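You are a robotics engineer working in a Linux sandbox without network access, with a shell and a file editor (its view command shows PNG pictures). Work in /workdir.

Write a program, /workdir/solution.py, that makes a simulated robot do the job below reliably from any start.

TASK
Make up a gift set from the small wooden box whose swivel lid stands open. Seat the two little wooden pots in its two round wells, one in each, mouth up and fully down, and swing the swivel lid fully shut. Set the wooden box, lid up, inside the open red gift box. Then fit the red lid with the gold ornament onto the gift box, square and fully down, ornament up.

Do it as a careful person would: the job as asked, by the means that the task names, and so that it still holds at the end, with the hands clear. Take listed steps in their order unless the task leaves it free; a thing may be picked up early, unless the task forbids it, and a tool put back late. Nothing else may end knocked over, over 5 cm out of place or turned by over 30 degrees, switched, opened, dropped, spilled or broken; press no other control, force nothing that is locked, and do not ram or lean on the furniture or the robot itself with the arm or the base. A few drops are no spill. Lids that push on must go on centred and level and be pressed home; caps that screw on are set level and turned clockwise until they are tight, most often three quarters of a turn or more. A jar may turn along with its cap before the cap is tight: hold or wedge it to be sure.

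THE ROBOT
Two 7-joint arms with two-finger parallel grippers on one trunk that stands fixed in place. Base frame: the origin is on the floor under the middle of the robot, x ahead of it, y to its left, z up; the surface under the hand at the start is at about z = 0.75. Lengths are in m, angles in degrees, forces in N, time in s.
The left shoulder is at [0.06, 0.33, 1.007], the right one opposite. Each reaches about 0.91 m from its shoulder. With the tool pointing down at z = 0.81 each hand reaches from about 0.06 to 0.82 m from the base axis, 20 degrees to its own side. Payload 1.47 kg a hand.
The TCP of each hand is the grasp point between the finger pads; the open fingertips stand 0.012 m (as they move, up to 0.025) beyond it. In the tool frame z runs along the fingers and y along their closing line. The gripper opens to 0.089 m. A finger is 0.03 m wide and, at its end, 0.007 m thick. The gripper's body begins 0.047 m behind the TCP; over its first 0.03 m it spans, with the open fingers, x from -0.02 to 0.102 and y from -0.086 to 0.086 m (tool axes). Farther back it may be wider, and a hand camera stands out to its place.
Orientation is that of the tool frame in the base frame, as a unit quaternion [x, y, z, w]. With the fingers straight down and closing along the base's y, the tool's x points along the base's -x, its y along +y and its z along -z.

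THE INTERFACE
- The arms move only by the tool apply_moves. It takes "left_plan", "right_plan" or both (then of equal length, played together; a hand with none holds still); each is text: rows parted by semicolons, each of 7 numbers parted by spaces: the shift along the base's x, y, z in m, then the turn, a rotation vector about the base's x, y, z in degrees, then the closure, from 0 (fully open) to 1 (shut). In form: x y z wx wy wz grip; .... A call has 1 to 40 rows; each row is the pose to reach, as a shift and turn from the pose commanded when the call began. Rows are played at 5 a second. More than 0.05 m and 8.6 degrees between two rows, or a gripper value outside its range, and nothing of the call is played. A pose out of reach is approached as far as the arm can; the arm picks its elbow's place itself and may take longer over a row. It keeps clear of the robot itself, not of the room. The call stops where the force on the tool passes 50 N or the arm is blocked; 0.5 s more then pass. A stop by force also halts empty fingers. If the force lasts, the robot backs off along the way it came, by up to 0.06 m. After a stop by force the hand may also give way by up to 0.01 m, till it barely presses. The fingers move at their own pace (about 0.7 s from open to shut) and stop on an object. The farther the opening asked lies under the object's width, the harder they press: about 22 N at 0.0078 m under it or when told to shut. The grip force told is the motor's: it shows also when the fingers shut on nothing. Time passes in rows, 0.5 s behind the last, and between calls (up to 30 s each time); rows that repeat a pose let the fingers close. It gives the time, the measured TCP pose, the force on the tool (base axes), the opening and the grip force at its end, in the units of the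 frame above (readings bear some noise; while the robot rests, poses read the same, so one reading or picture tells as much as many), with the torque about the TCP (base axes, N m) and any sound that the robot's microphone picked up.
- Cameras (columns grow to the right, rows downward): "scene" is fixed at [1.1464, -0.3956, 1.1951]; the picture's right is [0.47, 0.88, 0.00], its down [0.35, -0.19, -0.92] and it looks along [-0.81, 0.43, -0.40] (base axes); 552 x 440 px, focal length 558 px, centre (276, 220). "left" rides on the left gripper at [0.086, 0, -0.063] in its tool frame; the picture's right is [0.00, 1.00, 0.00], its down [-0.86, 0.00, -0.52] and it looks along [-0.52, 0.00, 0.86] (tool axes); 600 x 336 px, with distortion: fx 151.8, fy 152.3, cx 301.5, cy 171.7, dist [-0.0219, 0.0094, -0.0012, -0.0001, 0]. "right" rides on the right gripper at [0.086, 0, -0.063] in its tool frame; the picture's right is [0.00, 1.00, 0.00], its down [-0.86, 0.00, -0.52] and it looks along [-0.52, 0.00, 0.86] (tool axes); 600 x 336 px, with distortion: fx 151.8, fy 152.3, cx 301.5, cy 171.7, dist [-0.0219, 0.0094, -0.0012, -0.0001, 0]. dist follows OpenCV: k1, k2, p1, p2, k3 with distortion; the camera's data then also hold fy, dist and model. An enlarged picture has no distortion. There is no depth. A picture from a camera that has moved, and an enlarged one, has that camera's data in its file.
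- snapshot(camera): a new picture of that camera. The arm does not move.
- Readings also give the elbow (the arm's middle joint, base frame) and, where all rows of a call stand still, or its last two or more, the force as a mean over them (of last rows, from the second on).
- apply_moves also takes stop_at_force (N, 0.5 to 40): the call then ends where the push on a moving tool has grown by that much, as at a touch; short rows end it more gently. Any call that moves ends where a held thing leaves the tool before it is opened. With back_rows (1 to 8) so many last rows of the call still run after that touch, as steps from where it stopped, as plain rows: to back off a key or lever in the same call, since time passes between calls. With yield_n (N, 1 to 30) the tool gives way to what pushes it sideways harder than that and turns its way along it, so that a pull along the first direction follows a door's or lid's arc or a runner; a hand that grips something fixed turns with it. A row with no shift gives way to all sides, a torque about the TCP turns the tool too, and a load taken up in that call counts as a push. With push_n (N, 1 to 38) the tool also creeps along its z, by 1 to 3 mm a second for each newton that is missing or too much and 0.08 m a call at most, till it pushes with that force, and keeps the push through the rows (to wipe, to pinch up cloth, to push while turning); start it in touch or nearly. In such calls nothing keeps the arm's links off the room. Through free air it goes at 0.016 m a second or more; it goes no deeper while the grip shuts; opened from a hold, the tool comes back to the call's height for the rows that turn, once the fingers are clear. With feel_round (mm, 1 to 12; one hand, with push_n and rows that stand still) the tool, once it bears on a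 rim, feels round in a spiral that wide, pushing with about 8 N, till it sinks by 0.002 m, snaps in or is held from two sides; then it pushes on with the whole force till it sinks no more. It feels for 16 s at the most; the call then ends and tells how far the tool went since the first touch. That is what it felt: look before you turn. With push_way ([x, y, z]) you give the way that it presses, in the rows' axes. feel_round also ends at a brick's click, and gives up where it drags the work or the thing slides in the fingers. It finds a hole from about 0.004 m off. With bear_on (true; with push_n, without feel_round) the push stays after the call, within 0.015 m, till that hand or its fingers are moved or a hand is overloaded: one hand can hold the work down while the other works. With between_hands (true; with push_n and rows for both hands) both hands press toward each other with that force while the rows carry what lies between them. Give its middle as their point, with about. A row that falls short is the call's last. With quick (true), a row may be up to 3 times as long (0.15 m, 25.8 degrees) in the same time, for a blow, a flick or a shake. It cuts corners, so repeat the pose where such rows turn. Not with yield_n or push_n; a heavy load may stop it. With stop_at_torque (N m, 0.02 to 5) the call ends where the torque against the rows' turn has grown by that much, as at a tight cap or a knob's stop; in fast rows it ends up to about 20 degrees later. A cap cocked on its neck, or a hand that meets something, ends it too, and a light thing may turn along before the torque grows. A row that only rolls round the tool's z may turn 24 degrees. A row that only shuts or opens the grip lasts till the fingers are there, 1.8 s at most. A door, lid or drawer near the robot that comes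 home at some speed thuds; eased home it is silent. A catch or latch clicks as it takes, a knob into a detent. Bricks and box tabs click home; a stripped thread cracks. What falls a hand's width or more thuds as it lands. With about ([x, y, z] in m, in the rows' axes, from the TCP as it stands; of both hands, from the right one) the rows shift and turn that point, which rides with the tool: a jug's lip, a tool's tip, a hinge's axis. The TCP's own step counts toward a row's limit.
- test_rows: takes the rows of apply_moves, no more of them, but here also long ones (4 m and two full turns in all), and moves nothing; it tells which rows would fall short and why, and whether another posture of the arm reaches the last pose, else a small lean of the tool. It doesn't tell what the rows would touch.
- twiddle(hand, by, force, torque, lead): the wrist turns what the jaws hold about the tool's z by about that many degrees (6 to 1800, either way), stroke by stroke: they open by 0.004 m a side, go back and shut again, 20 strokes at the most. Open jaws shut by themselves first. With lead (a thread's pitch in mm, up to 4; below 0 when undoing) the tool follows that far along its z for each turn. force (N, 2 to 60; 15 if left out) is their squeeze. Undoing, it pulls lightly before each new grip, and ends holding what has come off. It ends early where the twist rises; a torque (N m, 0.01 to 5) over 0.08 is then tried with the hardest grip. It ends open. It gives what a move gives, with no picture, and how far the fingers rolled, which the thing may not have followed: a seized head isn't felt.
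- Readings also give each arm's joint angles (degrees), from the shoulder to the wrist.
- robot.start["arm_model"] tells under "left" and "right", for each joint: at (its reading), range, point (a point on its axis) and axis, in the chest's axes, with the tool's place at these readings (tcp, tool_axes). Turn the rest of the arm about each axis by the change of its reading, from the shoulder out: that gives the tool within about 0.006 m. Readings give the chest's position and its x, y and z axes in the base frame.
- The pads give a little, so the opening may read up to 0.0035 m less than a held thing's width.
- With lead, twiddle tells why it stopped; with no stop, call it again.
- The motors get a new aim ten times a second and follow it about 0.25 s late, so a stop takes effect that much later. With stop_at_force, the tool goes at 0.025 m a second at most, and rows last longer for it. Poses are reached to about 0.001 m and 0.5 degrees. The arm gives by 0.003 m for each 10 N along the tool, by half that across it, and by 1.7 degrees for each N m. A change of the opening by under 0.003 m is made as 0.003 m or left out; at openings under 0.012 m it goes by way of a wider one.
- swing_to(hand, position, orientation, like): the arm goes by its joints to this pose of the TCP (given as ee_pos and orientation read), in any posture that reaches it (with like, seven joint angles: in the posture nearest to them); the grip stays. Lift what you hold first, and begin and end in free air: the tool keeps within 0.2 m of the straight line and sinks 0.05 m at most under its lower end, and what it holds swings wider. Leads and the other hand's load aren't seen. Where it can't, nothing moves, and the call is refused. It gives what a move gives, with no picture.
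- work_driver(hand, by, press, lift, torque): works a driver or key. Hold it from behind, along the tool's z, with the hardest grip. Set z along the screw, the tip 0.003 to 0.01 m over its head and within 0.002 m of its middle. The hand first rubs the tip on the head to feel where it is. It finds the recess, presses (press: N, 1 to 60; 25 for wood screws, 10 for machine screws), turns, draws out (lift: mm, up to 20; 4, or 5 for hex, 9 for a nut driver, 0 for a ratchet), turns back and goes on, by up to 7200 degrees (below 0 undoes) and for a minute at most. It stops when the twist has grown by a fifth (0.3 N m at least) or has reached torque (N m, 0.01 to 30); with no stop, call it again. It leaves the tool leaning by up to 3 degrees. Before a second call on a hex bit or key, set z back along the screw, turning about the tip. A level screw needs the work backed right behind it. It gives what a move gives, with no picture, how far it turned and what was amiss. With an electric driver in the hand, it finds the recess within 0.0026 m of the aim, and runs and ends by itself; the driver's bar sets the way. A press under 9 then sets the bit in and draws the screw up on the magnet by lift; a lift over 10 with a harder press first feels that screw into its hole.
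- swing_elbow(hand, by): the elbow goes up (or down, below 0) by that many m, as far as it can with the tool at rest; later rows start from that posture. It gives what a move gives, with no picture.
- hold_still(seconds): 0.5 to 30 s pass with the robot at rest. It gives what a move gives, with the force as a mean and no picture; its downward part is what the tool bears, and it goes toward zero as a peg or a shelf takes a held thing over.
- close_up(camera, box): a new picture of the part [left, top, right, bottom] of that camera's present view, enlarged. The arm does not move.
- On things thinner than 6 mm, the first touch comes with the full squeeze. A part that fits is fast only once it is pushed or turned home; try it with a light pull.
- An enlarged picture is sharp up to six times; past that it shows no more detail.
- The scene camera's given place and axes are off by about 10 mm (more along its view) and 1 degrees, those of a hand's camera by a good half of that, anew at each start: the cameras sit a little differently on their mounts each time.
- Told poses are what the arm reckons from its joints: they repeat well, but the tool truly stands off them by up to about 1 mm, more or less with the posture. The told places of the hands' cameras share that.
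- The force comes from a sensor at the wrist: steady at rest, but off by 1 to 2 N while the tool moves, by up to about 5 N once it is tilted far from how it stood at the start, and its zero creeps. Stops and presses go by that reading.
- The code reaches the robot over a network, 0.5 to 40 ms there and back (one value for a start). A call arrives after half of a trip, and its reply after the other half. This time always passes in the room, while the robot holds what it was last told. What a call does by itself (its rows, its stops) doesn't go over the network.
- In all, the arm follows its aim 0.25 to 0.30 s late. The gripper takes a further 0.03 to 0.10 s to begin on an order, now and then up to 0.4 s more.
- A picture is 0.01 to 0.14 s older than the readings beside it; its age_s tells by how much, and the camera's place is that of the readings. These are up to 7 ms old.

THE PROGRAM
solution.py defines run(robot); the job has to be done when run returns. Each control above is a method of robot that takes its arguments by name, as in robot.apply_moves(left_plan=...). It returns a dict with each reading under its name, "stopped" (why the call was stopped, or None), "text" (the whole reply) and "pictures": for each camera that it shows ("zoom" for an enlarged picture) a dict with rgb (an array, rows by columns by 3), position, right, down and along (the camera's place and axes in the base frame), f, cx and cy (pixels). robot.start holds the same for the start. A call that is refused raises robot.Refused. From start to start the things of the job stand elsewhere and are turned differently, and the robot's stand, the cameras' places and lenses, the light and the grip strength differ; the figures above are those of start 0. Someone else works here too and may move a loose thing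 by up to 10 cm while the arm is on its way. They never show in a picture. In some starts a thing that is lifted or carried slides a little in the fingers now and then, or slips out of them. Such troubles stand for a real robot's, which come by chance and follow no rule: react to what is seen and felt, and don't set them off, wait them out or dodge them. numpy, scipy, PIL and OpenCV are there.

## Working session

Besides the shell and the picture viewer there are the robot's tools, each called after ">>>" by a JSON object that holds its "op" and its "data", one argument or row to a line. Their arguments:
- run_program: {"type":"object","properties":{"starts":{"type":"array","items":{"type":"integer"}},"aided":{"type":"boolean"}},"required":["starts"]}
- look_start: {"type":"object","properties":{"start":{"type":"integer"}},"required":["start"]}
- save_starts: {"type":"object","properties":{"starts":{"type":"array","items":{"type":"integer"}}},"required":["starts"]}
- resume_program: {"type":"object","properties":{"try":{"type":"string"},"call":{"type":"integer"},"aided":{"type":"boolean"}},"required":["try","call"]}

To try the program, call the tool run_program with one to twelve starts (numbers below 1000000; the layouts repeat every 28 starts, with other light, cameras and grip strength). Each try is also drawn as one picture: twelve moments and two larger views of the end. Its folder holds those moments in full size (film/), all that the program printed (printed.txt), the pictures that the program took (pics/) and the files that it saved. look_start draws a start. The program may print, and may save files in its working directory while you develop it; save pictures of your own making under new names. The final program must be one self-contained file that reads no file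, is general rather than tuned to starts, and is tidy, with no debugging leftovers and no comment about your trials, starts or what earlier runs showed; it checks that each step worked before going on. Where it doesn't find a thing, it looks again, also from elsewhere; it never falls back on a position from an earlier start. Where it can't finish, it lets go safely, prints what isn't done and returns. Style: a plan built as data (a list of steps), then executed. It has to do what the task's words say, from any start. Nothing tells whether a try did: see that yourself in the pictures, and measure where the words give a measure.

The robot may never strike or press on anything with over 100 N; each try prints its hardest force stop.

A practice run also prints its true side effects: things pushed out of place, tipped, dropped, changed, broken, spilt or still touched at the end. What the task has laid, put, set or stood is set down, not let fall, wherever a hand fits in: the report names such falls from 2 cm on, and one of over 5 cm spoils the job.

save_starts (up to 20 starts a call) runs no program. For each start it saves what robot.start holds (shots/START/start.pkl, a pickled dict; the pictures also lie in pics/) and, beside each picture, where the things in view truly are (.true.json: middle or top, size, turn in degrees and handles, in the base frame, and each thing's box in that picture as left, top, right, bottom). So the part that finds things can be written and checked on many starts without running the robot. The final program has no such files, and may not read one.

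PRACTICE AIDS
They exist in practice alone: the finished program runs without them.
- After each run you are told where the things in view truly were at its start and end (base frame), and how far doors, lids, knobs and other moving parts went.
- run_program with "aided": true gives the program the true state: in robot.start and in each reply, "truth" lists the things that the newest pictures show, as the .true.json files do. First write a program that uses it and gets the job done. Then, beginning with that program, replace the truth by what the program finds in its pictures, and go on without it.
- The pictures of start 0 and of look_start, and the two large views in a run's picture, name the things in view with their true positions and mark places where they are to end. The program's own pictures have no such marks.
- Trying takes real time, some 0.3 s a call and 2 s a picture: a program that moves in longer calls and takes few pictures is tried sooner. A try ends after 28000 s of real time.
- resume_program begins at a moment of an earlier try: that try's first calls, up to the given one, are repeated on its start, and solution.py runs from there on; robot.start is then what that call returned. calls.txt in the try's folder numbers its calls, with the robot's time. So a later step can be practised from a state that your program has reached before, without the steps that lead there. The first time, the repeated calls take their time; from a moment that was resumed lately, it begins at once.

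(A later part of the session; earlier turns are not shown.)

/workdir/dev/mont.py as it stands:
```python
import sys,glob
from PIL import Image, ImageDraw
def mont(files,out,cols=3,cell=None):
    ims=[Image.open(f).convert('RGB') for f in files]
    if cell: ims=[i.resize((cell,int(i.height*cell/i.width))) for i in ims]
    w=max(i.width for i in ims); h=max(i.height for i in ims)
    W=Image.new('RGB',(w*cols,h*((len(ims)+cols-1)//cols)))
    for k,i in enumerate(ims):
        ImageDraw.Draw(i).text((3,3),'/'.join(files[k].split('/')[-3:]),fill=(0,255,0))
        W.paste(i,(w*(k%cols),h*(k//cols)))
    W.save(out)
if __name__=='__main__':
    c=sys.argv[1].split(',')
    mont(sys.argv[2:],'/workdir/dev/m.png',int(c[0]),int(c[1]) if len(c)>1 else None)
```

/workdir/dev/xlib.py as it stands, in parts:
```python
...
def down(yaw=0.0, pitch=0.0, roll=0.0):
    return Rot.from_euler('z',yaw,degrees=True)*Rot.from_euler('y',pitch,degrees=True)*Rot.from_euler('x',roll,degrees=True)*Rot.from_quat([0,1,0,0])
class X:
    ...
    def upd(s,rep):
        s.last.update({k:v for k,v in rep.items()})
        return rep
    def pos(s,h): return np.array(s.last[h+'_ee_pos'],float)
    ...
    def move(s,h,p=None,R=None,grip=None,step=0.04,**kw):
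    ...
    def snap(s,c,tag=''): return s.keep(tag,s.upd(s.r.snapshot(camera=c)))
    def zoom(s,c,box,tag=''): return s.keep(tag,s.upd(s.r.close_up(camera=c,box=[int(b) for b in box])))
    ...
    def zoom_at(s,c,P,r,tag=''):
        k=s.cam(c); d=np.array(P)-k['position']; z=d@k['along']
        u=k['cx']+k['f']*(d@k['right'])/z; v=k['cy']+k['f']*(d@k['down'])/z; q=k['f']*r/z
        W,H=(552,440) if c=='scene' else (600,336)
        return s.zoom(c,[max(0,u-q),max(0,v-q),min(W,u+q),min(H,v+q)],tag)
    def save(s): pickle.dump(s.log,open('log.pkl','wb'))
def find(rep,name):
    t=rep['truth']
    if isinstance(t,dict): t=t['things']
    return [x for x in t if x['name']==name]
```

View /workdir/dev/m.png

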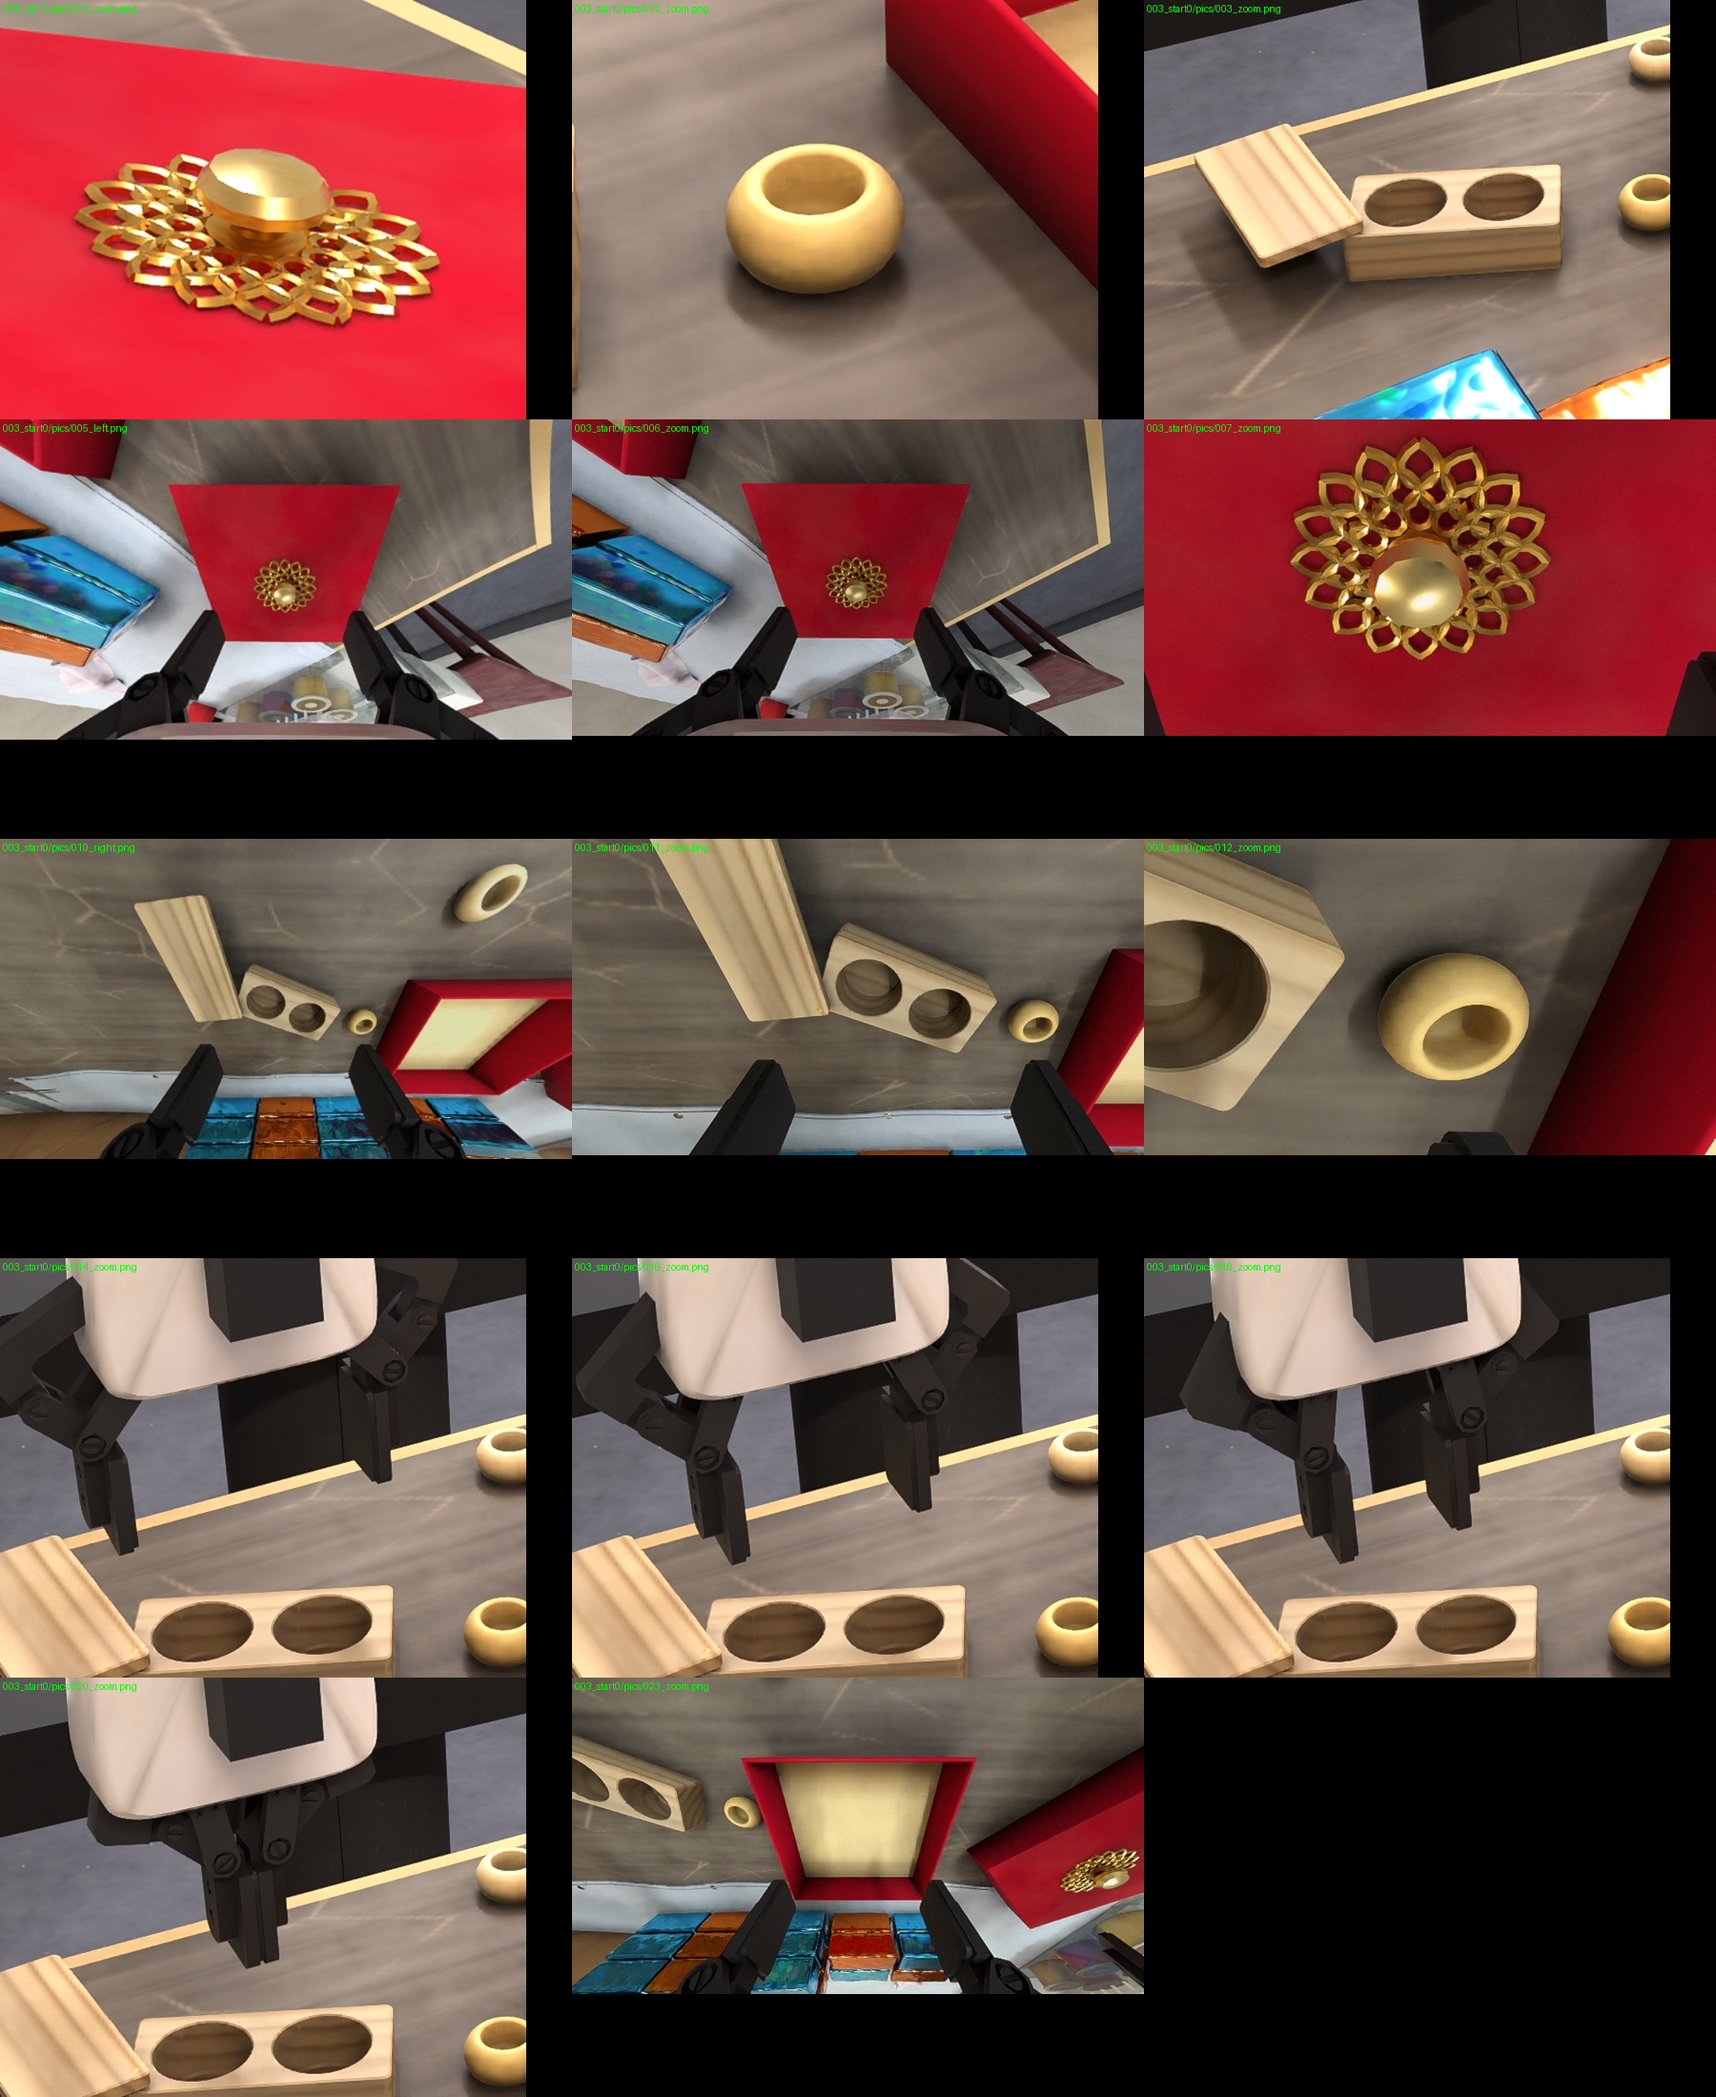

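```bash
cd /workdir; cat >> dev/xlib.py <<'E'
def G(w): return float(np.clip(1-w/0.0888,0,1))
def tip(w): return 0.012+np.sqrt(0.055**2-(0.035465-(0.0888-w)/2)**2)-0.042039
def show(x,c='right',names=('wooden pot','swivel lid','filled wooden box','red gift box lid','red gift box')):
    r=x.snap(c)
    for t in r['truth']:
        if t['name'] in names and 'centre' in t: print('   T',t['name'],t['centre'],t.get('yaw'),t.get('tilt'),t.get('now'))
    return r
E
cat dev/xlib.py > solution.py; cat >> solution.py <<'E'
def run(robot):
    x=X(robot); h='right'
    try:
        x.move('left',[0.45,0.3,1.0],down(0))
        x.move(h,[0.45,-0.2,0.80],down(0),grip=G(0.033))
        for w in (0.033,0.06):
            x.move(h,[0.45,-0.2,0.785],grip=G(w))
            r=x.move(h,[0.45,-0.2,0.76],step=0.002,stop_at_force=3); print(r['text'][:300])
            r=x.upd(robot.hold_still(seconds=0.5)); print(x.pos(h),r['right_force'],tip(w))
            x.move(h,[0.45,-0.2,0.785])
        for pot,well,yaw in (([0.471,-0.08],[0.557,-0.254],-24),([0.593,-0.143],[0.575,-0.212],-90)):
            x.move(h,x.pos(h)*[1,1,0]+[0,0,0.84])
            x.move(h,pot+[0.84],down(yaw),grip=G(0.05))
            x.move(h,pot+[0.80],down(yaw))
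            x.move(h,pot+[0.75+0.005+tip(0.033)],down(yaw),step=0.01)
            x.move(h,grip=G(0.024))
            show(x)
            x.move(h,pot+[0.83],down(yaw),step=0.02)
            x.move(h,well+[0.83],down(-24),step=0.03)
            x.move(h,well+[0.815],down(-24),step=0.03)
            x.zoom_at(h,well+[0.78],0.05)
            show(x)
            x.move(h,well+[0.776+tip(0.033)+0.001],down(-24),step=0.003,stop_at_force=4)
            x.zoom_at('scene',well+[0.78],0.05)
            x.move(h,grip=G(0.040))
            x.move(h,well+[0.83],down(-24),step=0.03)
            x.zoom_at(h,well+[0.78],0.05)
            r=show(x)
        # push lid
        L=find(r,'swivel lid')[0]; B=find(r,'filled wooden box')[0]
        pv=np.array(L['pivot'][:2]); yaw=B['yaw']
        def at(a,u,v):
            a=np.radians(yaw+a); return pv+u*np.array([np.cos(a),np.sin(a)])+v*np.array([-np.sin(a),np.cos(a)])
        print('lid centre check',at(120,0.045,0.02),L)
        # finger closed, flat side against lid's long edge
        v=0.044+0.007
        p=at(120,0.07,v+0.008)
        x.move(h,[*p,0.84],down(yaw+120-180),grip=1)
        x.move(h,[*p,0.777+0.0245],down(yaw+120-180),step=0.01)
        for a in range(120,-1,-10):
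            x.move(h,[*at(a,0.07,v),0.777+0.0245],down(yaw+a-180),step=0.005)
            if a%30==0 or a==10: show(x)
        x.zoom_at('scene',[*pv,0.78],0.09)
        x.move(h,[*at(0,0.07,v-0.004),0.777+0.0245],step=0.002); show(x)
        x.move(h,[*at(0,0.07,v+0.01),0.777+0.0245],step=0.004); show(x)
        x.move(h,x.pos(h)+[0,0,0.04])
    finally:
        x.save()
E
```

```text
(no output)
```

>>> {"op": "run_program", "data": {
  "starts": [0],
  "aided": true
}}

```text
start 0: the program ran to its end; ended at 67 s after 71 calls; force stops 0; side effects: none; picture: runs/004_start0/film.png
truly, at the start (base frame, m): wooden pot middle [0.471, -0.08, 0.758], turned 67.0 degrees; pin end well top [0.557, -0.254, 0.752], turned 66.0 degrees; wooden pot middle [0.593, -0.143, 0.758], turned 8.0 degrees; free end well top [0.575, -0.212, 0.752], turned 66.0 degrees; swivel lid middle [0.523, -0.306, 0.78], turned to 120.0 degrees (shut 0.0, open 135.0); filled wooden box middle [0.566, -0.233, 0.763], turned 66.0 degrees; red gift box top [0.62, -0.02, 0.753], turned 90.0 degrees; red gift box lid middle [0.651, 0.239, 0.777], turned 45.0 degrees; red gift box middle [0.62, -0.02, 0.77], turned 90.0 degrees; wrapped parcel middle [0.813, 0.092, 0.801], turned 89.0 degrees; wrapped parcel middle [0.81, -0.015, 0.801], turned 91.0 degrees; wrapped parcel middle [0.811, 0.09, 0.767], turned 89.0 degrees; wrapped parcel middle [0.806, -0.131, 0.834], turned 92.0 degrees; wrapped parcel middle [0.81, -0.017, 0.767], turned 90.0 degrees; wrapped parcel middle [0.806, -0.13, 0.801], turned 92.0 degrees
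truly, at the end (base frame, m): wooden pot middle [0.56, -0.256, 0.761], turned 64.0 degrees; pin end well top [0.559, -0.254, 0.752], turned 64.0 degrees; wooden pot middle [0.579, -0.211, 0.761], turned 79.0 degrees; free end well top [0.579, -0.213, 0.752], turned 64.0 degrees; swivel lid middle [0.569, -0.234, 0.78], turned to -0.0 degrees (shut 0.0, open 135.0); filled wooden box middle [0.569, -0.234, 0.763], turned 64.0 degrees; red gift box top [0.62, -0.02, 0.753], turned 90.0 degrees; red gift box lid middle [0.651, 0.239, 0.777], turned 45.0 degrees; red gift box middle [0.62, -0.02, 0.77], turned 90.0 degrees; wrapped parcel middle [0.81, -0.234, 0.834], turned 92.0 degrees; wrapped parcel middle [0.806, -0.131, 0.834], turned 92.0 degrees; wrapped parcel middle [0.806, -0.13, 0.801], turned 92.0 degrees; wrapped parcel middle [0.807, -0.233, 0.767], turned 92.0 degrees; wrapped parcel middle [0.805, -0.129, 0.767], turned 93.0 degrees; wrapped parcel middle [0.815, -0.338, 0.834], turned 93.0 degrees; wrapped parcel middle [0.813, -0.338, 0.801], turned 92.0 degrees
truly, parts that move: swivel lid turns from 0 (shut) to 135 (open) degrees: 120 at the start, -0 to 120 on the way, -0 at the end
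oden box [0.567, -0.232, 0.763] 65.0 0 None
   T red gift box lid [0.651, 0.239, 0.777] 45.0 0 None
   T red gift box [0.62, -0.02, 0.77] 90.0 0 None
move right [ 0.52   -0.2086  0.8015] -> [ 0.5194 -0.2081  0.8022] w 0.0 F [-0.1, 0.0, -0.1] T [0.0, -0.02, 0.01] gf 18.1 None 60.7 [136.6, -30.9, -119.8, 124.9, -38.9, 45.5, -43.7]
move right [ 0.5334 -0.2017  0.8015] -> [ 0.5345 -0.202   0.8011] w 0.0 F [0.0, 0.0, 0.0] T [-0.01, 0.0, 0.0] gf 17.8 None 62.1 [140.9, -32.6, -123.0, 121.0, -38.1, 46.8, -34.2]
   T wooden pot [0.559, -0.255, 0.761] 65.0 0 None
   T wooden pot [0.577, -0.209, 0.761] 80.0 0 None
   T swivel lid [0.558, -0.233, 0.78] None None 11.0
   T filled wooden box [0.568, -0.233, 0.763] 65.0 0 None
   T red gift box lid [0.651, 0.239, 0.777] 45.0 0 None
   T red gift box [0.62, -0.02, 0.77] 90.0 0 None
move right [ 0.5479 -0.1973  0.8015] -> [ 0.5475 -0.197   0.801 ] w 0.0 F [0.0, 0.1, -0.1] T [-0.01, -0.01, 0.0] gf 17.3 None 63.3 [145.3, -33.1, -126.8, 117.8, -36.4, 47.3, -25.9]
   T wooden pot [0.559, -0.255, 0.761] 65.0 0 None
   T wooden pot [0.577, -0.209, 0.761] 80.0 0 None
   T swivel lid [0.566, -0.233, 0.78] None None 2.0
   T filled wooden box [0.568, -0.233, 0.763] 65.0 0 None
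   T red gift box lid [0.651, 0.239, 0.777] 45.0 0 None
   T red gift box [0.62, -0.02, 0.77] 90.0 0 None
move right [ 0.5515 -0.1989  0.8015] -> [ 0.5514 -0.1993  0.8021] w 0.0 F [-0.4, 0.0, 0.2] T [0.01, -0.03, 0.0] gf 18.1 None 64.5 [145.3, -33.5, -126.9, 117.1, -36.4, 47.7, -26.3]
   T wooden pot [0.56, -0.256, 0.761] 64.0 0 None
   T wooden pot [0.579, -0.211, 0.761] 79.0 0 None
   T swivel lid [0.569, -0.234, 0.78] None None -0.0
   T filled wooden box [0.569, -0.234, 0.763] 64.0 0 None
   T red gift box lid [0.651, 0.239, 0.777] 45.0 0 None
   T red gift box [0.62, -0.02, 0.77] 90.0 0 None
move right [ 0.5387 -0.1932  0.8015] -> [ 0.5392 -0.1927  0.8011] w 0.0 F [0.0, 0.1, 0.0] T [-0.01, 0.0, 0.0] gf 17.8 None 65.8 [144.7, -32.2, -125.8, 119.5, -36.4, 46.6, -25.1]
   T wooden pot [0.56, -0.256, 0.761] 64.0 0 None
   T wooden pot [0.579, -0.211, 0.761] 79.0 0 None
   T swivel lid [0.569, -0.234, 0.78] None None -0.0
   T filled wooden box [0.569, -0.234, 0.763] 64.0 0 None
   T red gift box lid [0.651, 0.239, 0.777] 45.0 0 None
   T red gift box [0.62, -0.02, 0.77] 90.0 0 None
move right [ 0.5392 -0.1927  0.8411] -> [ 0.5385 -0.1938  0.8411] w 0.0 F [0.1, 0.0, -0.1] T [-0.01, 0.0, 0.0] gf 17.4 None 66.8 [139.9, -28.1, -119.9, 118.8, -31.6, 50.9, -28.0]
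```

```bash
cd /workdir; grep -v "red gift" runs/004_start0/printed.txt | grep -v "^left_\|^clock" | sed 's/T \[.*gf/gf/; s/\[[^[]*\]$//' | cut -c1-170 | head -90;  python3 dev/mont.py 3,450 $(ls runs/004_start0/pics/*zoom.png)
```

```text
move left [0.45 0.3  1.  ] -> [0.4495 0.2999 0.9994] w 0.0888 F [0.0, -0.2, -0.1] gf 0.0 None 2.0 
move right [ 0.45 -0.2   0.8 ] -> [ 0.4496 -0.2001  0.7999] w 0.0328 F [0.0, -0.2, 0.2] gf 0.0 None 4.3 
move right [ 0.45  -0.2    0.785] -> [ 0.4502 -0.2     0.7845] w 0.0328 F [0.0, -0.1, 0.2] gf 0.0 None 5.1 
move right [ 0.45 -0.2   0.76] -> [ 0.4503 -0.2002  0.7748] w 0.0328 F [-0.1, -0.3, 0.8] gf 0.1 stopped in row 8 (right hand): the force on the tool changed by as much as

[ 0.4503 -0.2002  0.7748] [-0.1, -0.1, 0.1] 0.02443825006826244
move right [ 0.45  -0.2    0.785] -> [ 0.4491 -0.1999  0.7853] w 0.0328 F [0.1, 0.1, -0.1] gf 0.0 None 8.9 
move right [ 0.45  -0.2    0.785] -> [ 0.4513 -0.1999  0.785 ] w 0.0596 F [0.1, 0.0, 0.0] gf 0.0 None 10.1 
move right [ 0.45 -0.2   0.76] -> [ 0.4503 -0.1998  0.7712] w 0.0596 F [0.0, -0.5, 0.8] gf 0.2 stopped in row 10 (right hand): the force on the tool changed by as much as
[ 0.4503 -0.1997  0.7712] [0.1, -0.3, 0.5] 0.02076715882941752
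move right [ 0.45  -0.2    0.785] -> [ 0.4496 -0.2005  0.7848] w 0.0596 F [0.1, 0.1, 0.2] gf 0.0 None 14.3 
move right [ 0.4496 -0.2005  0.84  ] -> [ 0.4499 -0.2001  0.84  ] w 0.0596 F [0.1, -0.3, 0.0] gf 0.0 None 15.2 
move right [ 0.471 -0.08   0.84 ] -> [ 0.4707 -0.0807  0.8399] w 0.0496 F [0.1, -0.1, -0.1] gf 0.1 None 16.6 
move right [ 0.471 -0.08   0.8  ] -> [ 0.4707 -0.0793  0.7999] w 0.0496 F [0.0, -0.2, 0.2] gf 0.0 None 17.5 
move right [ 0.471  -0.08    0.7794] -> [ 0.4716 -0.0799  0.7791] w 0.0496 F [-0.2, 0.0, 0.0] gf 0.0 None 18.7 
move right None -> [ 0.4715 -0.08    0.7791] w 0.0328 F [0.2, 0.0, 0.0] gf 18.3 None 19.7 
   T wooden pot [0.471, -0.08, 0.759] 67.0 1 None
   T wooden pot [0.593, -0.143, 0.758] 8.0 0 None
   T swivel lid [0.523, -0.306, 0.78] None None 120.0
   T filled wooden box [0.566, -0.233, 0.763] 66.0 0 None
move right [ 0.471 -0.08   0.83 ] -> [ 0.4716 -0.0803  0.8304] w 0.0328 F [-0.3, 0.0, 0.0] gf 18.6 None 20.8 
move right [ 0.557 -0.254  0.83 ] -> [ 0.5567 -0.2536  0.8302] w 0.0328 F [-0.1, 0.0, 0.1] gf 18.2 None 22.8 
move right [ 0.557 -0.254  0.815] -> [ 0.5567 -0.254   0.8149] w 0.0328 F [-0.1, 0.2, -0.1] gf 18.2 None 23.6 
   T wooden pot [0.556, -0.254, 0.794] 67.0 0 None
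   T wooden pot [0.593, -0.143, 0.758] 8.0 0 None
   T swivel lid [0.523, -0.306, 0.78] None None 120.0
   T filled wooden box [0.566, -0.233, 0.763] 66.0 0 None
move right [ 0.557  -0.254   0.8014] -> [ 0.5572 -0.2546  0.8079] w 0.0328 F [-0.2, -0.2, 0.5] gf 18.8 stopped in row 5 (right hand): the force on the tool changed by as 
move right None -> [ 0.5571 -0.2545  0.8079] w 0.04 F [-0.1, 0.0, 0.0] gf 0.1 None 26.1 
move right [ 0.557 -0.254  0.83 ] -> [ 0.5566 -0.2544  0.8293] w 0.04 F [-0.1, -0.2, -0.1] gf 0.0 None 26.9 
   T wooden pot [0.558, -0.255, 0.761] 66.0 0 None
   T wooden pot [0.593, -0.143, 0.758] 8.0 0 None
   T swivel lid [0.523, -0.306, 0.78] None None 119.9
   T filled wooden box [0.566, -0.233, 0.763] 66.0 0 None
move right [ 0.5566 -0.2544  0.84  ] -> [ 0.5567 -0.2538  0.8399] w 0.04 F [0.1, -0.1, -0.2] gf 0.1 None 27.7 
move right [ 0.593 -0.143  0.84 ] -> [ 0.5932 -0.1422  0.8404] w 0.05 F [0.0, 0.1, 0.1] gf 0.0 None 30.2 
move right [ 0.593 -0.143  0.8  ] -> [ 0.5926 -0.1434  0.8004] w 0.05 F [0.0, 0.1, -0.1] gf 0.0 None 31.2 
move right [ 0.593  -0.143   0.7794] -> [ 0.5935 -0.1429  0.7791] w 0.05 F [-0.1, 0.1, 0.0] gf 0.0 None 32.3 
move right None -> [ 0.5932 -0.1429  0.779 ] w 0.0328 F [0.1, -0.1, 0.0] gf 21.6 None 34.1 
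   T wooden pot [0.558, -0.255, 0.761] 66.0 0 None
   T wooden pot [0.593, -0.142, 0.759] 8.0 2 None
   T swivel lid [0.523, -0.306, 0.78] None None 119.9
   T filled wooden box [0.566, -0.233, 0.763] 66.0 0 None
move right [ 0.593 -0.143  0.83 ] -> [ 0.5928 -0.1441  0.8301] w 0.0328 F [-0.1, 0.2, -0.2] gf 21.5 None 35.2 
move right [ 0.575 -0.212  0.83 ] -> [ 0.5751 -0.211   0.8302] w 0.0328 F [-0.1, -0.1, -0.3] gf 21.8 None 37.6 
move right [ 0.575 -0.212  0.815] -> [ 0.5751 -0.2123  0.8141] w 0.0328 F [-0.1, 0.1, 0.0] gf 21.4 None 38.4 
   T wooden pot [0.558, -0.255, 0.761] 66.0 0 None
   T wooden pot [0.575, -0.212, 0.794] 74.0 2 None
   T swivel lid [0.523, -0.306, 0.78] None None 119.9
   T filled wooden box [0.566, -0.233, 0.763] 66.0 0 None
move right [ 0.575  -0.212   0.8014] -> [ 0.5749 -0.2117  0.802 ] w 0.0328 F [-0.1, 0.0, 0.0] gf 21.7 None 40.0 
move right None -> [ 0.5749 -0.2119  0.8021] w 0.0396 F [-0.1, 0.0, 0.1] gf 0.1 None 41.0 
move right [ 0.575 -0.212  0.83 ] -> [ 0.5756 -0.2129  0.8297] w 0.0396 F [0.0, -0.3, 0.0] gf 0.0 None 41.7 
   T wooden pot [0.558, -0.255, 0.761] 66.0 0 None
   T wooden pot [0.575, -0.209, 0.761] 81.0 0 None
   T swivel lid [0.523, -0.306, 0.78] None None 119.9
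   T filled wooden box [0.566, -0.233, 0.763] 66.0 0 None
lid centre check [ 0.52333708 -0.30659422] {'name': 'swivel lid', 'centre': [0.523, -0.306, 0.78], 'handles': [[0.486, -0.31, 0.78]], 'moves': 'turns', 'axis': [0.0, 0.0,
move right [ 0.5026 -0.348   0.84  ] -> [ 0.503  -0.3466  0.8405] w 0.0 F [-0.1, 0.0, 0.0] gf 17.7 None 43.9 
move right [ 0.5026 -0.348   0.8015] -> [ 0.5019 -0.3482  0.8008] w 0.0 F [-0.1, 0.0, 0.0] gf 17.4 None 45.5 
move right [ 0.5017 -0.34    0.8015] -> [ 0.5012 -0.3406  0.8023] w 0.0 F [0.0, -0.1, -0.1] gf 17.8 None 47.2 
   T wooden pot [0.558, -0.255, 0.761] 66.0 0 None
   T wooden pot [0.575, -0.209, 0.761] 81.0 0 None
   T swivel lid [0.523, -0.306, 0.78] None None 119.9
   T filled wooden box [0.566, -0.233, 0.763] 66.0 0 None
move right [ 0.4926 -0.328   0.8015] -> [ 0.493  -0.3279  0.8012] w 0.0 F [0.1, 0.1, 0.0] gf 18.2 None 48.8 
move right [ 0.4857 -0.3146  0.8015] -> [ 0.4855 -0.3143  0.8013] w 0.0 F [0.1, -0.3, 0.1] gf 18.2 None 50.1 
move right [ 0.4813 -0.3001  0.8015] -> [ 0.4809 -0.3002  0.8013] w 0.0 F [-0.1, -0.3, 0.0] gf 18.1 None 51.3 
   T wooden pot [0.558, -0.255, 0.761] 66.0 0 None
   T wooden pot [0.576, -0.209, 0.761] 80.0 0 None
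   T swivel lid [0.517, -0.282, 0.78] None None 91.9
   T filled wooden box [0.566, -0.232, 0.763] 66.0 0 None
move right [ 0.4794 -0.2851  0.8015] -> [ 0.4804 -0.2852  0.8021] w 0.0 F [-0.2, -0.2, -0.1] gf 18.1 None 52.7 
move right [ 0.4802 -0.2701  0.8015] -> [ 0.4795 -0.2699  0.8009] w 0.0 F [0.0, -0.1, 0.2] gf 18.3 None 54.0 
move right [ 0.4836 -0.2553  0.8015] -> [ 0.4841 -0.256   0.802 ] w 0.0 F [-0.2, -0.2, 0.1] gf 17.8 None 55.4 
   T wooden pot [0.558, -0.255, 0.761] 65.0 0 None
   T wooden pot [0.576, -0.209, 0.761] 80.0 0 None
   T swivel lid [0.523, -0.257, 0.78] None None 61.4
   T filled wooden box [0.567, -0.232, 0.763] 65.0 0 None
move right [ 0.4895 -0.2414  0.8015] -> [ 0.4893 -0.2408  0.8015] w 0.0 F [-0.2, -0.1, -0.2] gf 18.2 None 56.8 
move right [ 0.4977 -0.2288  0.8015] -> [ 0.4979 -0.2289  0.8014] w 0.0 F [-0.2, -0.2, 0.0] gf 17.8 None 58.0 
move right [ 0.508  -0.2177  0.8015] -> [ 0.5079 -0.2181  0.8011] w 0.0 F [-0.3, 0.1, -0.1] gf 17.7 None 59.3 
   T wooden pot [0.558, -0.255, 0.761] 65.0 0 None
   T wooden pot [0.576, -0.209, 0.761] 80.0 0 None
   T swivel lid [0.541, -0.239, 0.78] None None 31.5
   T filled wooden box [0.567, -0.232, 0.763] 65.0 0 None
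move right [ 0.52   -0.2086  0.8015] -> [ 0.5194 -0.2081  0.8022] w 0.0 F [-0.1, 0.0, -0.1] gf 18.1 None 60.7 
move right [ 0.5334 -0.2017  0.8015] -> [ 0.5345 -0.202   0.8011] w 0.0 F [0.0, 0.0, 0.0] gf 17.8 None 62.1 
   T wooden pot [0.559, -0.255, 0.761] 65.0 0 None
   T wooden pot [0.577, -0.209, 0.761] 80.0 0 None
```

View /workdir/dev/m.png

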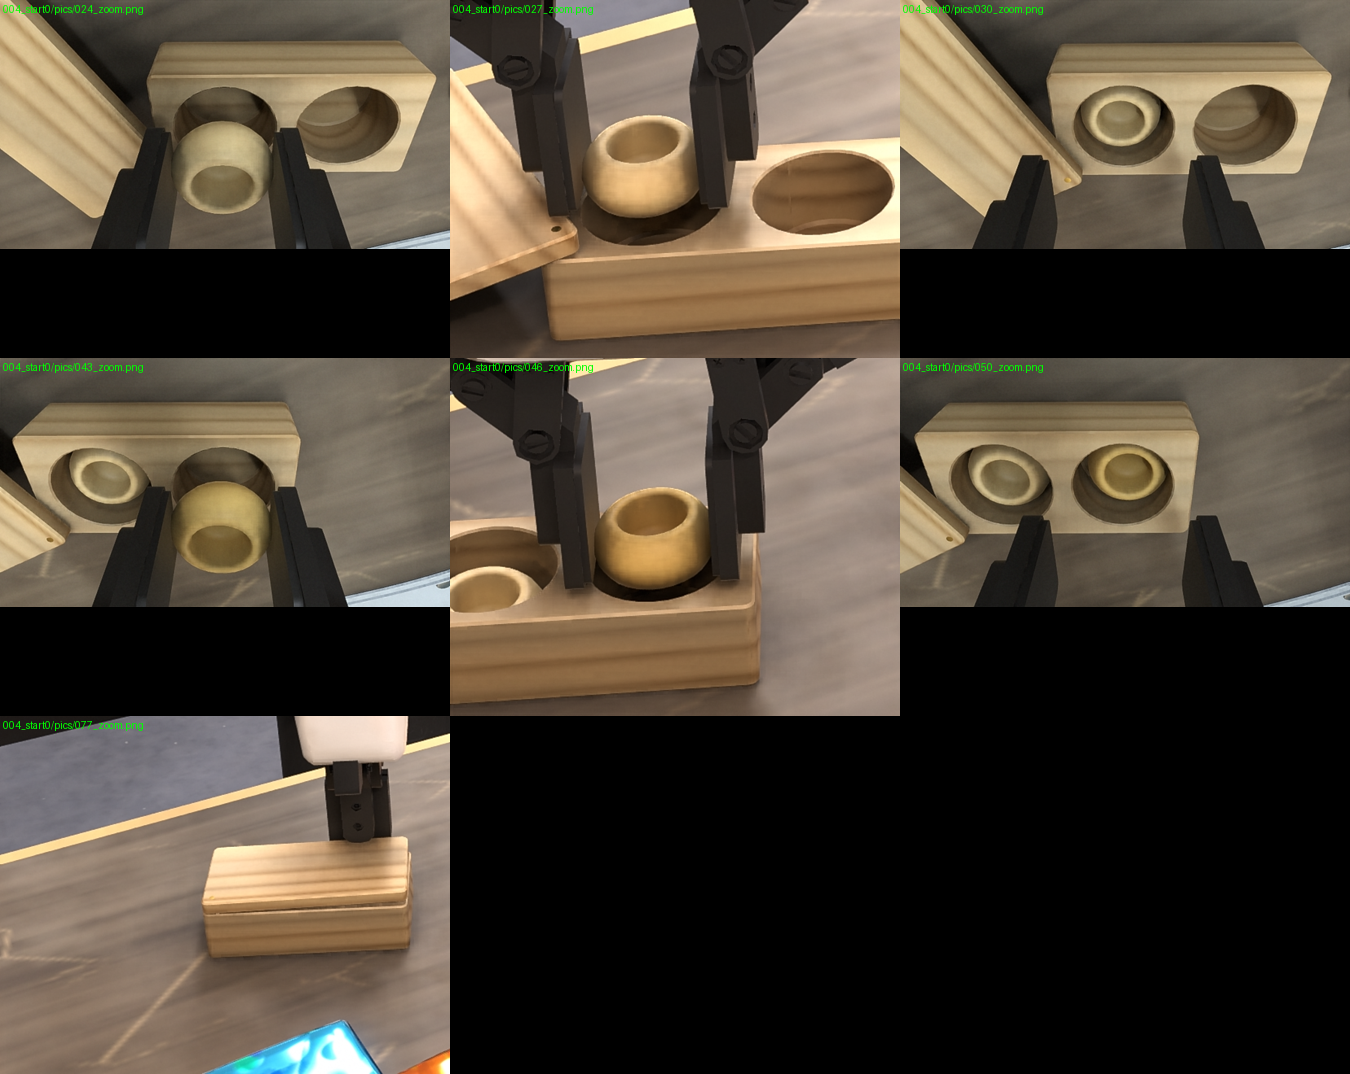

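```bash
cd /workdir; sed -i "s/print('move',h,None if p is None else np.round(p,4),'->',s.pos(h),.*/print('mv',h[0],None if p is None else np.round(p,4),'err',None if p is None else np.round((s.pos(h)-p)*1000,1),None if R is None else np.round((s.rot(h)*R.inv()).as_rotvec(degrees=True),2),'w',s.last[h+'_width'],'F',s.last[h+'_force'],s.last[h+'_wrist_torque'],'gf',s.last[h+'_gripper_force'],rep['stopped'])/" dev/xlib.py; cat dev/xlib.py > solution.py; cat >> solution.py <<'E'
def run(robot):
    x=X(robot); h='right'; x.grip[h]=1
    N=('swivel lid','filled wooden box'); M=('red gift box lid','red gift box')
    try:
        b=[0.569,-0.234]
        x.move(h,b+[0.84],down(64),grip=G(0.07))
        for i in range(4): x.move(h,b+[0.84],down(64))
        x.move(h,b+[0.757+tip(0.048)],down(64),step=0.01)
        x.move(h,grip=G(0.038)); show(x,h,N)
        x.move(h,b+[0.85],down(64),step=0.02)
        print(robot.hold_still(seconds=1)['right_force'])
        x.move(h,[0.62,-0.02,0.85],down(90),step=0.03); show(x,h,N)
        x.zoom(h,[130,0,470,336])
        x.move(h,[0.62,-0.02,0.795],down(90),step=0.02)
        x.move(h,[0.62,-0.02,0.775],down(90),step=0.002,stop_at_force=3); show(x,h,N)
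        x.move(h,grip=G(0.06))
        x.move(h,[0.62,-0.02,0.86],down(90),step=0.02); show(x,h,N)
        x.zoom(h,[130,0,470,336])
        x.move(h,[0.56,-0.22,0.86],down(90))
        h='left'
        L=[0.651,0.239]
        x.move(h,L+[0.86],down(45),grip=G(0.045))
        print(robot.hold_still(seconds=1)['left_force'])
        x.move(h,L+[0.825],down(45))
        x.move(h,L+[0.80],down(45),step=0.002,stop_at_force=3); print(x.pos(h)[2]-tip(0.045))
        x.move(h,L+[x.pos(h)[2]+0.0025],down(45))
        x.move(h,grip=1); show(x,h,M)
        x.move(h,L+[0.88],down(45),step=0.01); show(x,h,M)
        print(robot.hold_still(seconds=1)['left_force'])
        x.zoom(h,[0,0,600,336])
        B=[0.62,-0.02]
        x.move(h,B+[0.88],down(90),step=0.02); show(x,h,M)
        x.move(h,B+[0.862],down(90),step=0.02)
        x.move(h,B+[0.862],down(90),step=0.02); show(x,h,M)
        x.zoom(h,[0,0,600,336])
        x.zoom_at('right',B+[0.79],0.1)
        x.zoom_at('scene',B+[0.79],0.12)
        x.move(h,B+[0.81],down(90),step=0.002,stop_at_force=4); show(x,h,M)
        x.zoom_at('scene',B+[0.79],0.12)
        x.move(h,B+[0.80],down(90),step=0.002,stop_at_force=15); show(x,h,M)
        x.move(h,grip=G(0.045))
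        x.move(h,B+[0.88],down(90),step=0.02); show(x,h,M)
        x.zoom_at('scene',B+[0.79],0.12)
    finally:
        x.save()
E
```

```text
(no output)
```

>>> {"op": "resume_program", "data": {
  "try": "004_start0",
  "call": 71,
  "aided": true
}}

```text
start 0: the program crashed; ended at 81 s after 15 calls; force stops 0; side effects: none; picture: runs/005_start0/film.png
truly, at the start (base frame, m): wooden pot middle [0.471, -0.08, 0.758], turned 67.0 degrees; pin end well top [0.557, -0.254, 0.752], turned 66.0 degrees; wooden pot middle [0.593, -0.143, 0.758], turned 8.0 degrees; free end well top [0.575, -0.212, 0.752], turned 66.0 degrees; swivel lid middle [0.523, -0.306, 0.78], turned to 120.0 degrees (shut 0.0, open 135.0); filled wooden box middle [0.566, -0.233, 0.763], turned 66.0 degrees; red gift box top [0.62, -0.02, 0.753], turned 90.0 degrees; red gift box lid middle [0.651, 0.239, 0.777], turned 45.0 degrees; red gift box middle [0.62, -0.02, 0.77], turned 90.0 degrees; wrapped parcel middle [0.813, 0.092, 0.801], turned 89.0 degrees; wrapped parcel middle [0.81, -0.015, 0.801], turned 91.0 degrees; wrapped parcel middle [0.811, 0.09, 0.767], turned 89.0 degrees; wrapped parcel middle [0.806, -0.131, 0.834], turned 92.0 degrees; wrapped parcel middle [0.81, -0.017, 0.767], turned 90.0 degrees; wrapped parcel middle [0.806, -0.13, 0.801], turned 92.0 degrees
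truly, at the end (base frame, m): wooden pot middle [0.56, -0.256, 0.761], turned 64.0 degrees; pin end well top [0.559, -0.254, 0.752], turned 64.0 degrees; wooden pot middle [0.579, -0.211, 0.761], turned 79.0 degrees; free end well top [0.579, -0.213, 0.752], turned 64.0 degrees; swivel lid middle [0.569, -0.234, 0.78], turned to -0.0 degrees (shut 0.0, open 135.0); filled wooden box middle [0.569, -0.234, 0.763], turned 64.0 degrees; red gift box top [0.62, -0.02, 0.753], turned 90.0 degrees; red gift box lid middle [0.651, 0.239, 0.777], turned 45.0 degrees; red gift box middle [0.62, -0.02, 0.77], turned 90.0 degrees; wrapped parcel middle [0.81, -0.234, 0.834], turned 92.0 degrees; wrapped parcel middle [0.809, -0.233, 0.801], turned 91.0 degrees; wrapped parcel middle [0.807, -0.233, 0.767], turned 92.0 degrees; wrapped parcel middle [0.806, -0.131, 0.834], turned 92.0 degrees; wrapped parcel middle [0.806, -0.13, 0.801], turned 92.0 degrees; wrapped parcel middle [0.805, -0.129, 0.767], turned 93.0 degrees; wrapped parcel middle [0.815, -0.338, 0.834], turned 93.0 degrees
truly, parts that move: swivel lid turns from 0 (shut) to 135 (open) degrees: 120 at the start, -0 to 120 on the way, -0 at the end
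mv r [ 0.569 -0.234  0.84 ] err [-2.   3.4  0.2] [  0.16  -0.04 -11.38] w 0.0696 F [0.0, -0.2, -0.1] [0.01, -0.01, 0.0] gf 0.1 None
mv r [ 0.569 -0.234  0.84 ] err [-2.   3.6  0.2] [  0.     0.   -11.54] w 0.0696 F [0.0, 0.0, -0.1] [0.0, -0.01, 0.0] gf 0.0 None
mv r [ 0.569 -0.234  0.84 ] err [-2.   3.7  0.1] [  0.     0.   -11.54] w 0.0696 F [-0.1, -0.1, -0.1] [0.02, -0.03, 0.0] gf 0.0 None
mv r [ 0.569 -0.234  0.84 ] err [-2.   3.7  0.1] [  0.     0.   -11.54] w 0.0696 F [0.1, -0.1, 0.1] [0.01, 0.01, 0.0] gf 0.1 None
mv r [ 0.569 -0.234  0.84 ] err [-2.   3.7  0.1] [  0.     0.   -11.54] w 0.0696 F [0.0, -0.1, 0.0] [0.01, -0.01, 0.0] gf 0.0 None
mv r [ 0.569  -0.234   0.7799] err [-2.   3.7 60.2] [  0.     0.   -11.54] w 0.0696 F [0.0, -0.2, -0.1] [0.03, -0.01, 0.0] gf 0.1 None
mv r None err None None w 0.0376 F [-0.1, -0.1, 0.1] [0.02, -0.02, 0.0] gf 0.0 None
   T swivel lid [0.569, -0.234, 0.78] None None -0.0
   T filled wooden box [0.569, -0.234, 0.763] 64.0 0 None
mv r [ 0.569 -0.234  0.85 ] err [-2.   3.7 -9.9] [  0.     0.   -11.54] w 0.0376 F [0.0, -0.2, -0.1] [0.02, -0.01, 0.0] gf 0.0 None
[0.1, -0.1, -0.2]
mv r [ 0.62 -0.02  0.85] err [ -52.7 -209.5  -10. ] [  0.08  -0.08 -37.54] w 0.0376 F [-0.1, 0.1, 0.1] [-0.01, -0.01, 0.0] gf 0.0 None
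   T swivel lid [0.569, -0.234, 0.78] None None -0.0
   T filled wooden box [0.569, -0.234, 0.763] 64.0 0 None
mv r [ 0.62  -0.02   0.795] err [ -53.1 -208.3   45.1] [ -0.08  -0.08 -37.54] w 0.0376 F [-0.1, 0.0, 0.2] [-0.01, -0.02, 0.0] gf 0.1 None
Traceback (most recent call last):
  File "solution.py", line 61, in run
    x.move(h,[0.62,-0.02,0.775],down(90),step=0.002,stop_at_force=3); show(x,h,N)
    ~~~~~~^^^^^^^^^^^^^^^^^^^^^^^^^^^^^^^^^^^^^^^^^^^^^^^^^^^^^^^^^^
  File "solution.py", line 20, in move
    rep=s.upd(s.r.apply_moves(**{h+'_plan':';'.join(rows)},**kw))
              ~~~~~~~~~~~~~~~^^^^^^^^^^^^^^^^^^^^^^^^^^^^^^^^^^^
Refused: plan must be text of numbers, spaces and semicolons
```

```bash
cd /workdir; python3 -c "
import pickle
L=pickle.load(open('runs/005_start0/log.pkl','rb'))
for t,r in L[:1]: print(r['text'])
"; grep -o "\[[^[]*\]$" runs/004_start0/printed.txt | tail -22; cat dev/xlib.py > solution.py; cat >> solution.py <<'E'
def run(robot):
    x=X(robot); h='right'; x.grip[h]=1
    b=[0.569,-0.234]
    print(x.last['right_joint angles'])
    print(robot.test_rows(right_plan='0.03 -0.04 0 0 0 90 0; 0.03 -0.04 0 0 0 178 0'))
    r=x.move(h,b+[0.84],down(64),grip=G(0.07)); print(r['text'])
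    r=x.move(h,b+[0.86],down(64),grip=G(0.07)); print(r['text'])
    r=x.move(h,b+[0.90],down(0),grip=G(0.07)); print(r['text'])
    r=x.upd(robot.swing_to(hand=h,position=[0.5,-0.25,0.95],orientation=[0,1,0,0],like=[10,10,0,90,0,80,-170])); print(r['text'])
E
```

```text
taken
[136.2, -45.7, -114.1, 110.6, -49.9, 58.7, -110.8]
[137.0, -46.8, -115.3, 110.8, -51.3, 57.7, -110.0]
[137.0, -46.8, -115.3, 110.8, -51.3, 57.7, -110.0]
[135.0, -44.9, -112.0, 110.2, -48.8, 60.4, -111.3]
[99.3, -42.8, -95.2, 128.4, -51.4, 60.0, -151.3]
[102.9, -44.7, -102.1, 129.9, -56.7, 55.1, -148.8]
[103.9, -44.3, -101.9, 129.9, -56.5, 55.5, -147.7]
[104.0, -42.4, -101.7, 132.0, -55.0, 53.3, -137.4]
[104.7, -39.8, -101.4, 133.8, -53.2, 51.3, -125.9]
[106.4, -37.6, -101.8, 134.8, -51.4, 49.6, -115.4]
[109.8, -34.5, -103.3, 134.8, -48.3, 48.0, -105.1]
[112.8, -32.8, -104.7, 135.0, -46.5, 46.2, -94.5]
[117.0, -31.6, -106.8, 133.7, -44.4, 45.8, -84.3]
[121.6, -30.7, -109.6, 132.5, -42.9, 44.9, -73.4]
[126.6, -30.7, -112.7, 130.2, -41.6, 45.1, -63.3]
[132.0, -30.4, -116.7, 127.6, -39.5, 45.0, -54.2]
[136.6, -30.9, -119.8, 124.9, -38.9, 45.5, -43.7]
[140.9, -32.6, -123.0, 121.0, -38.1, 46.8, -34.2]
[145.3, -33.1, -126.8, 117.8, -36.4, 47.3, -25.9]
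[145.3, -33.5, -126.9, 117.1, -36.4, 47.7, -26.3]
[144.7, -32.2, -125.8, 119.5, -36.4, 46.6, -25.1]
[139.9, -28.1, -119.9, 118.8, -31.6, 50.9, -28.0]
```

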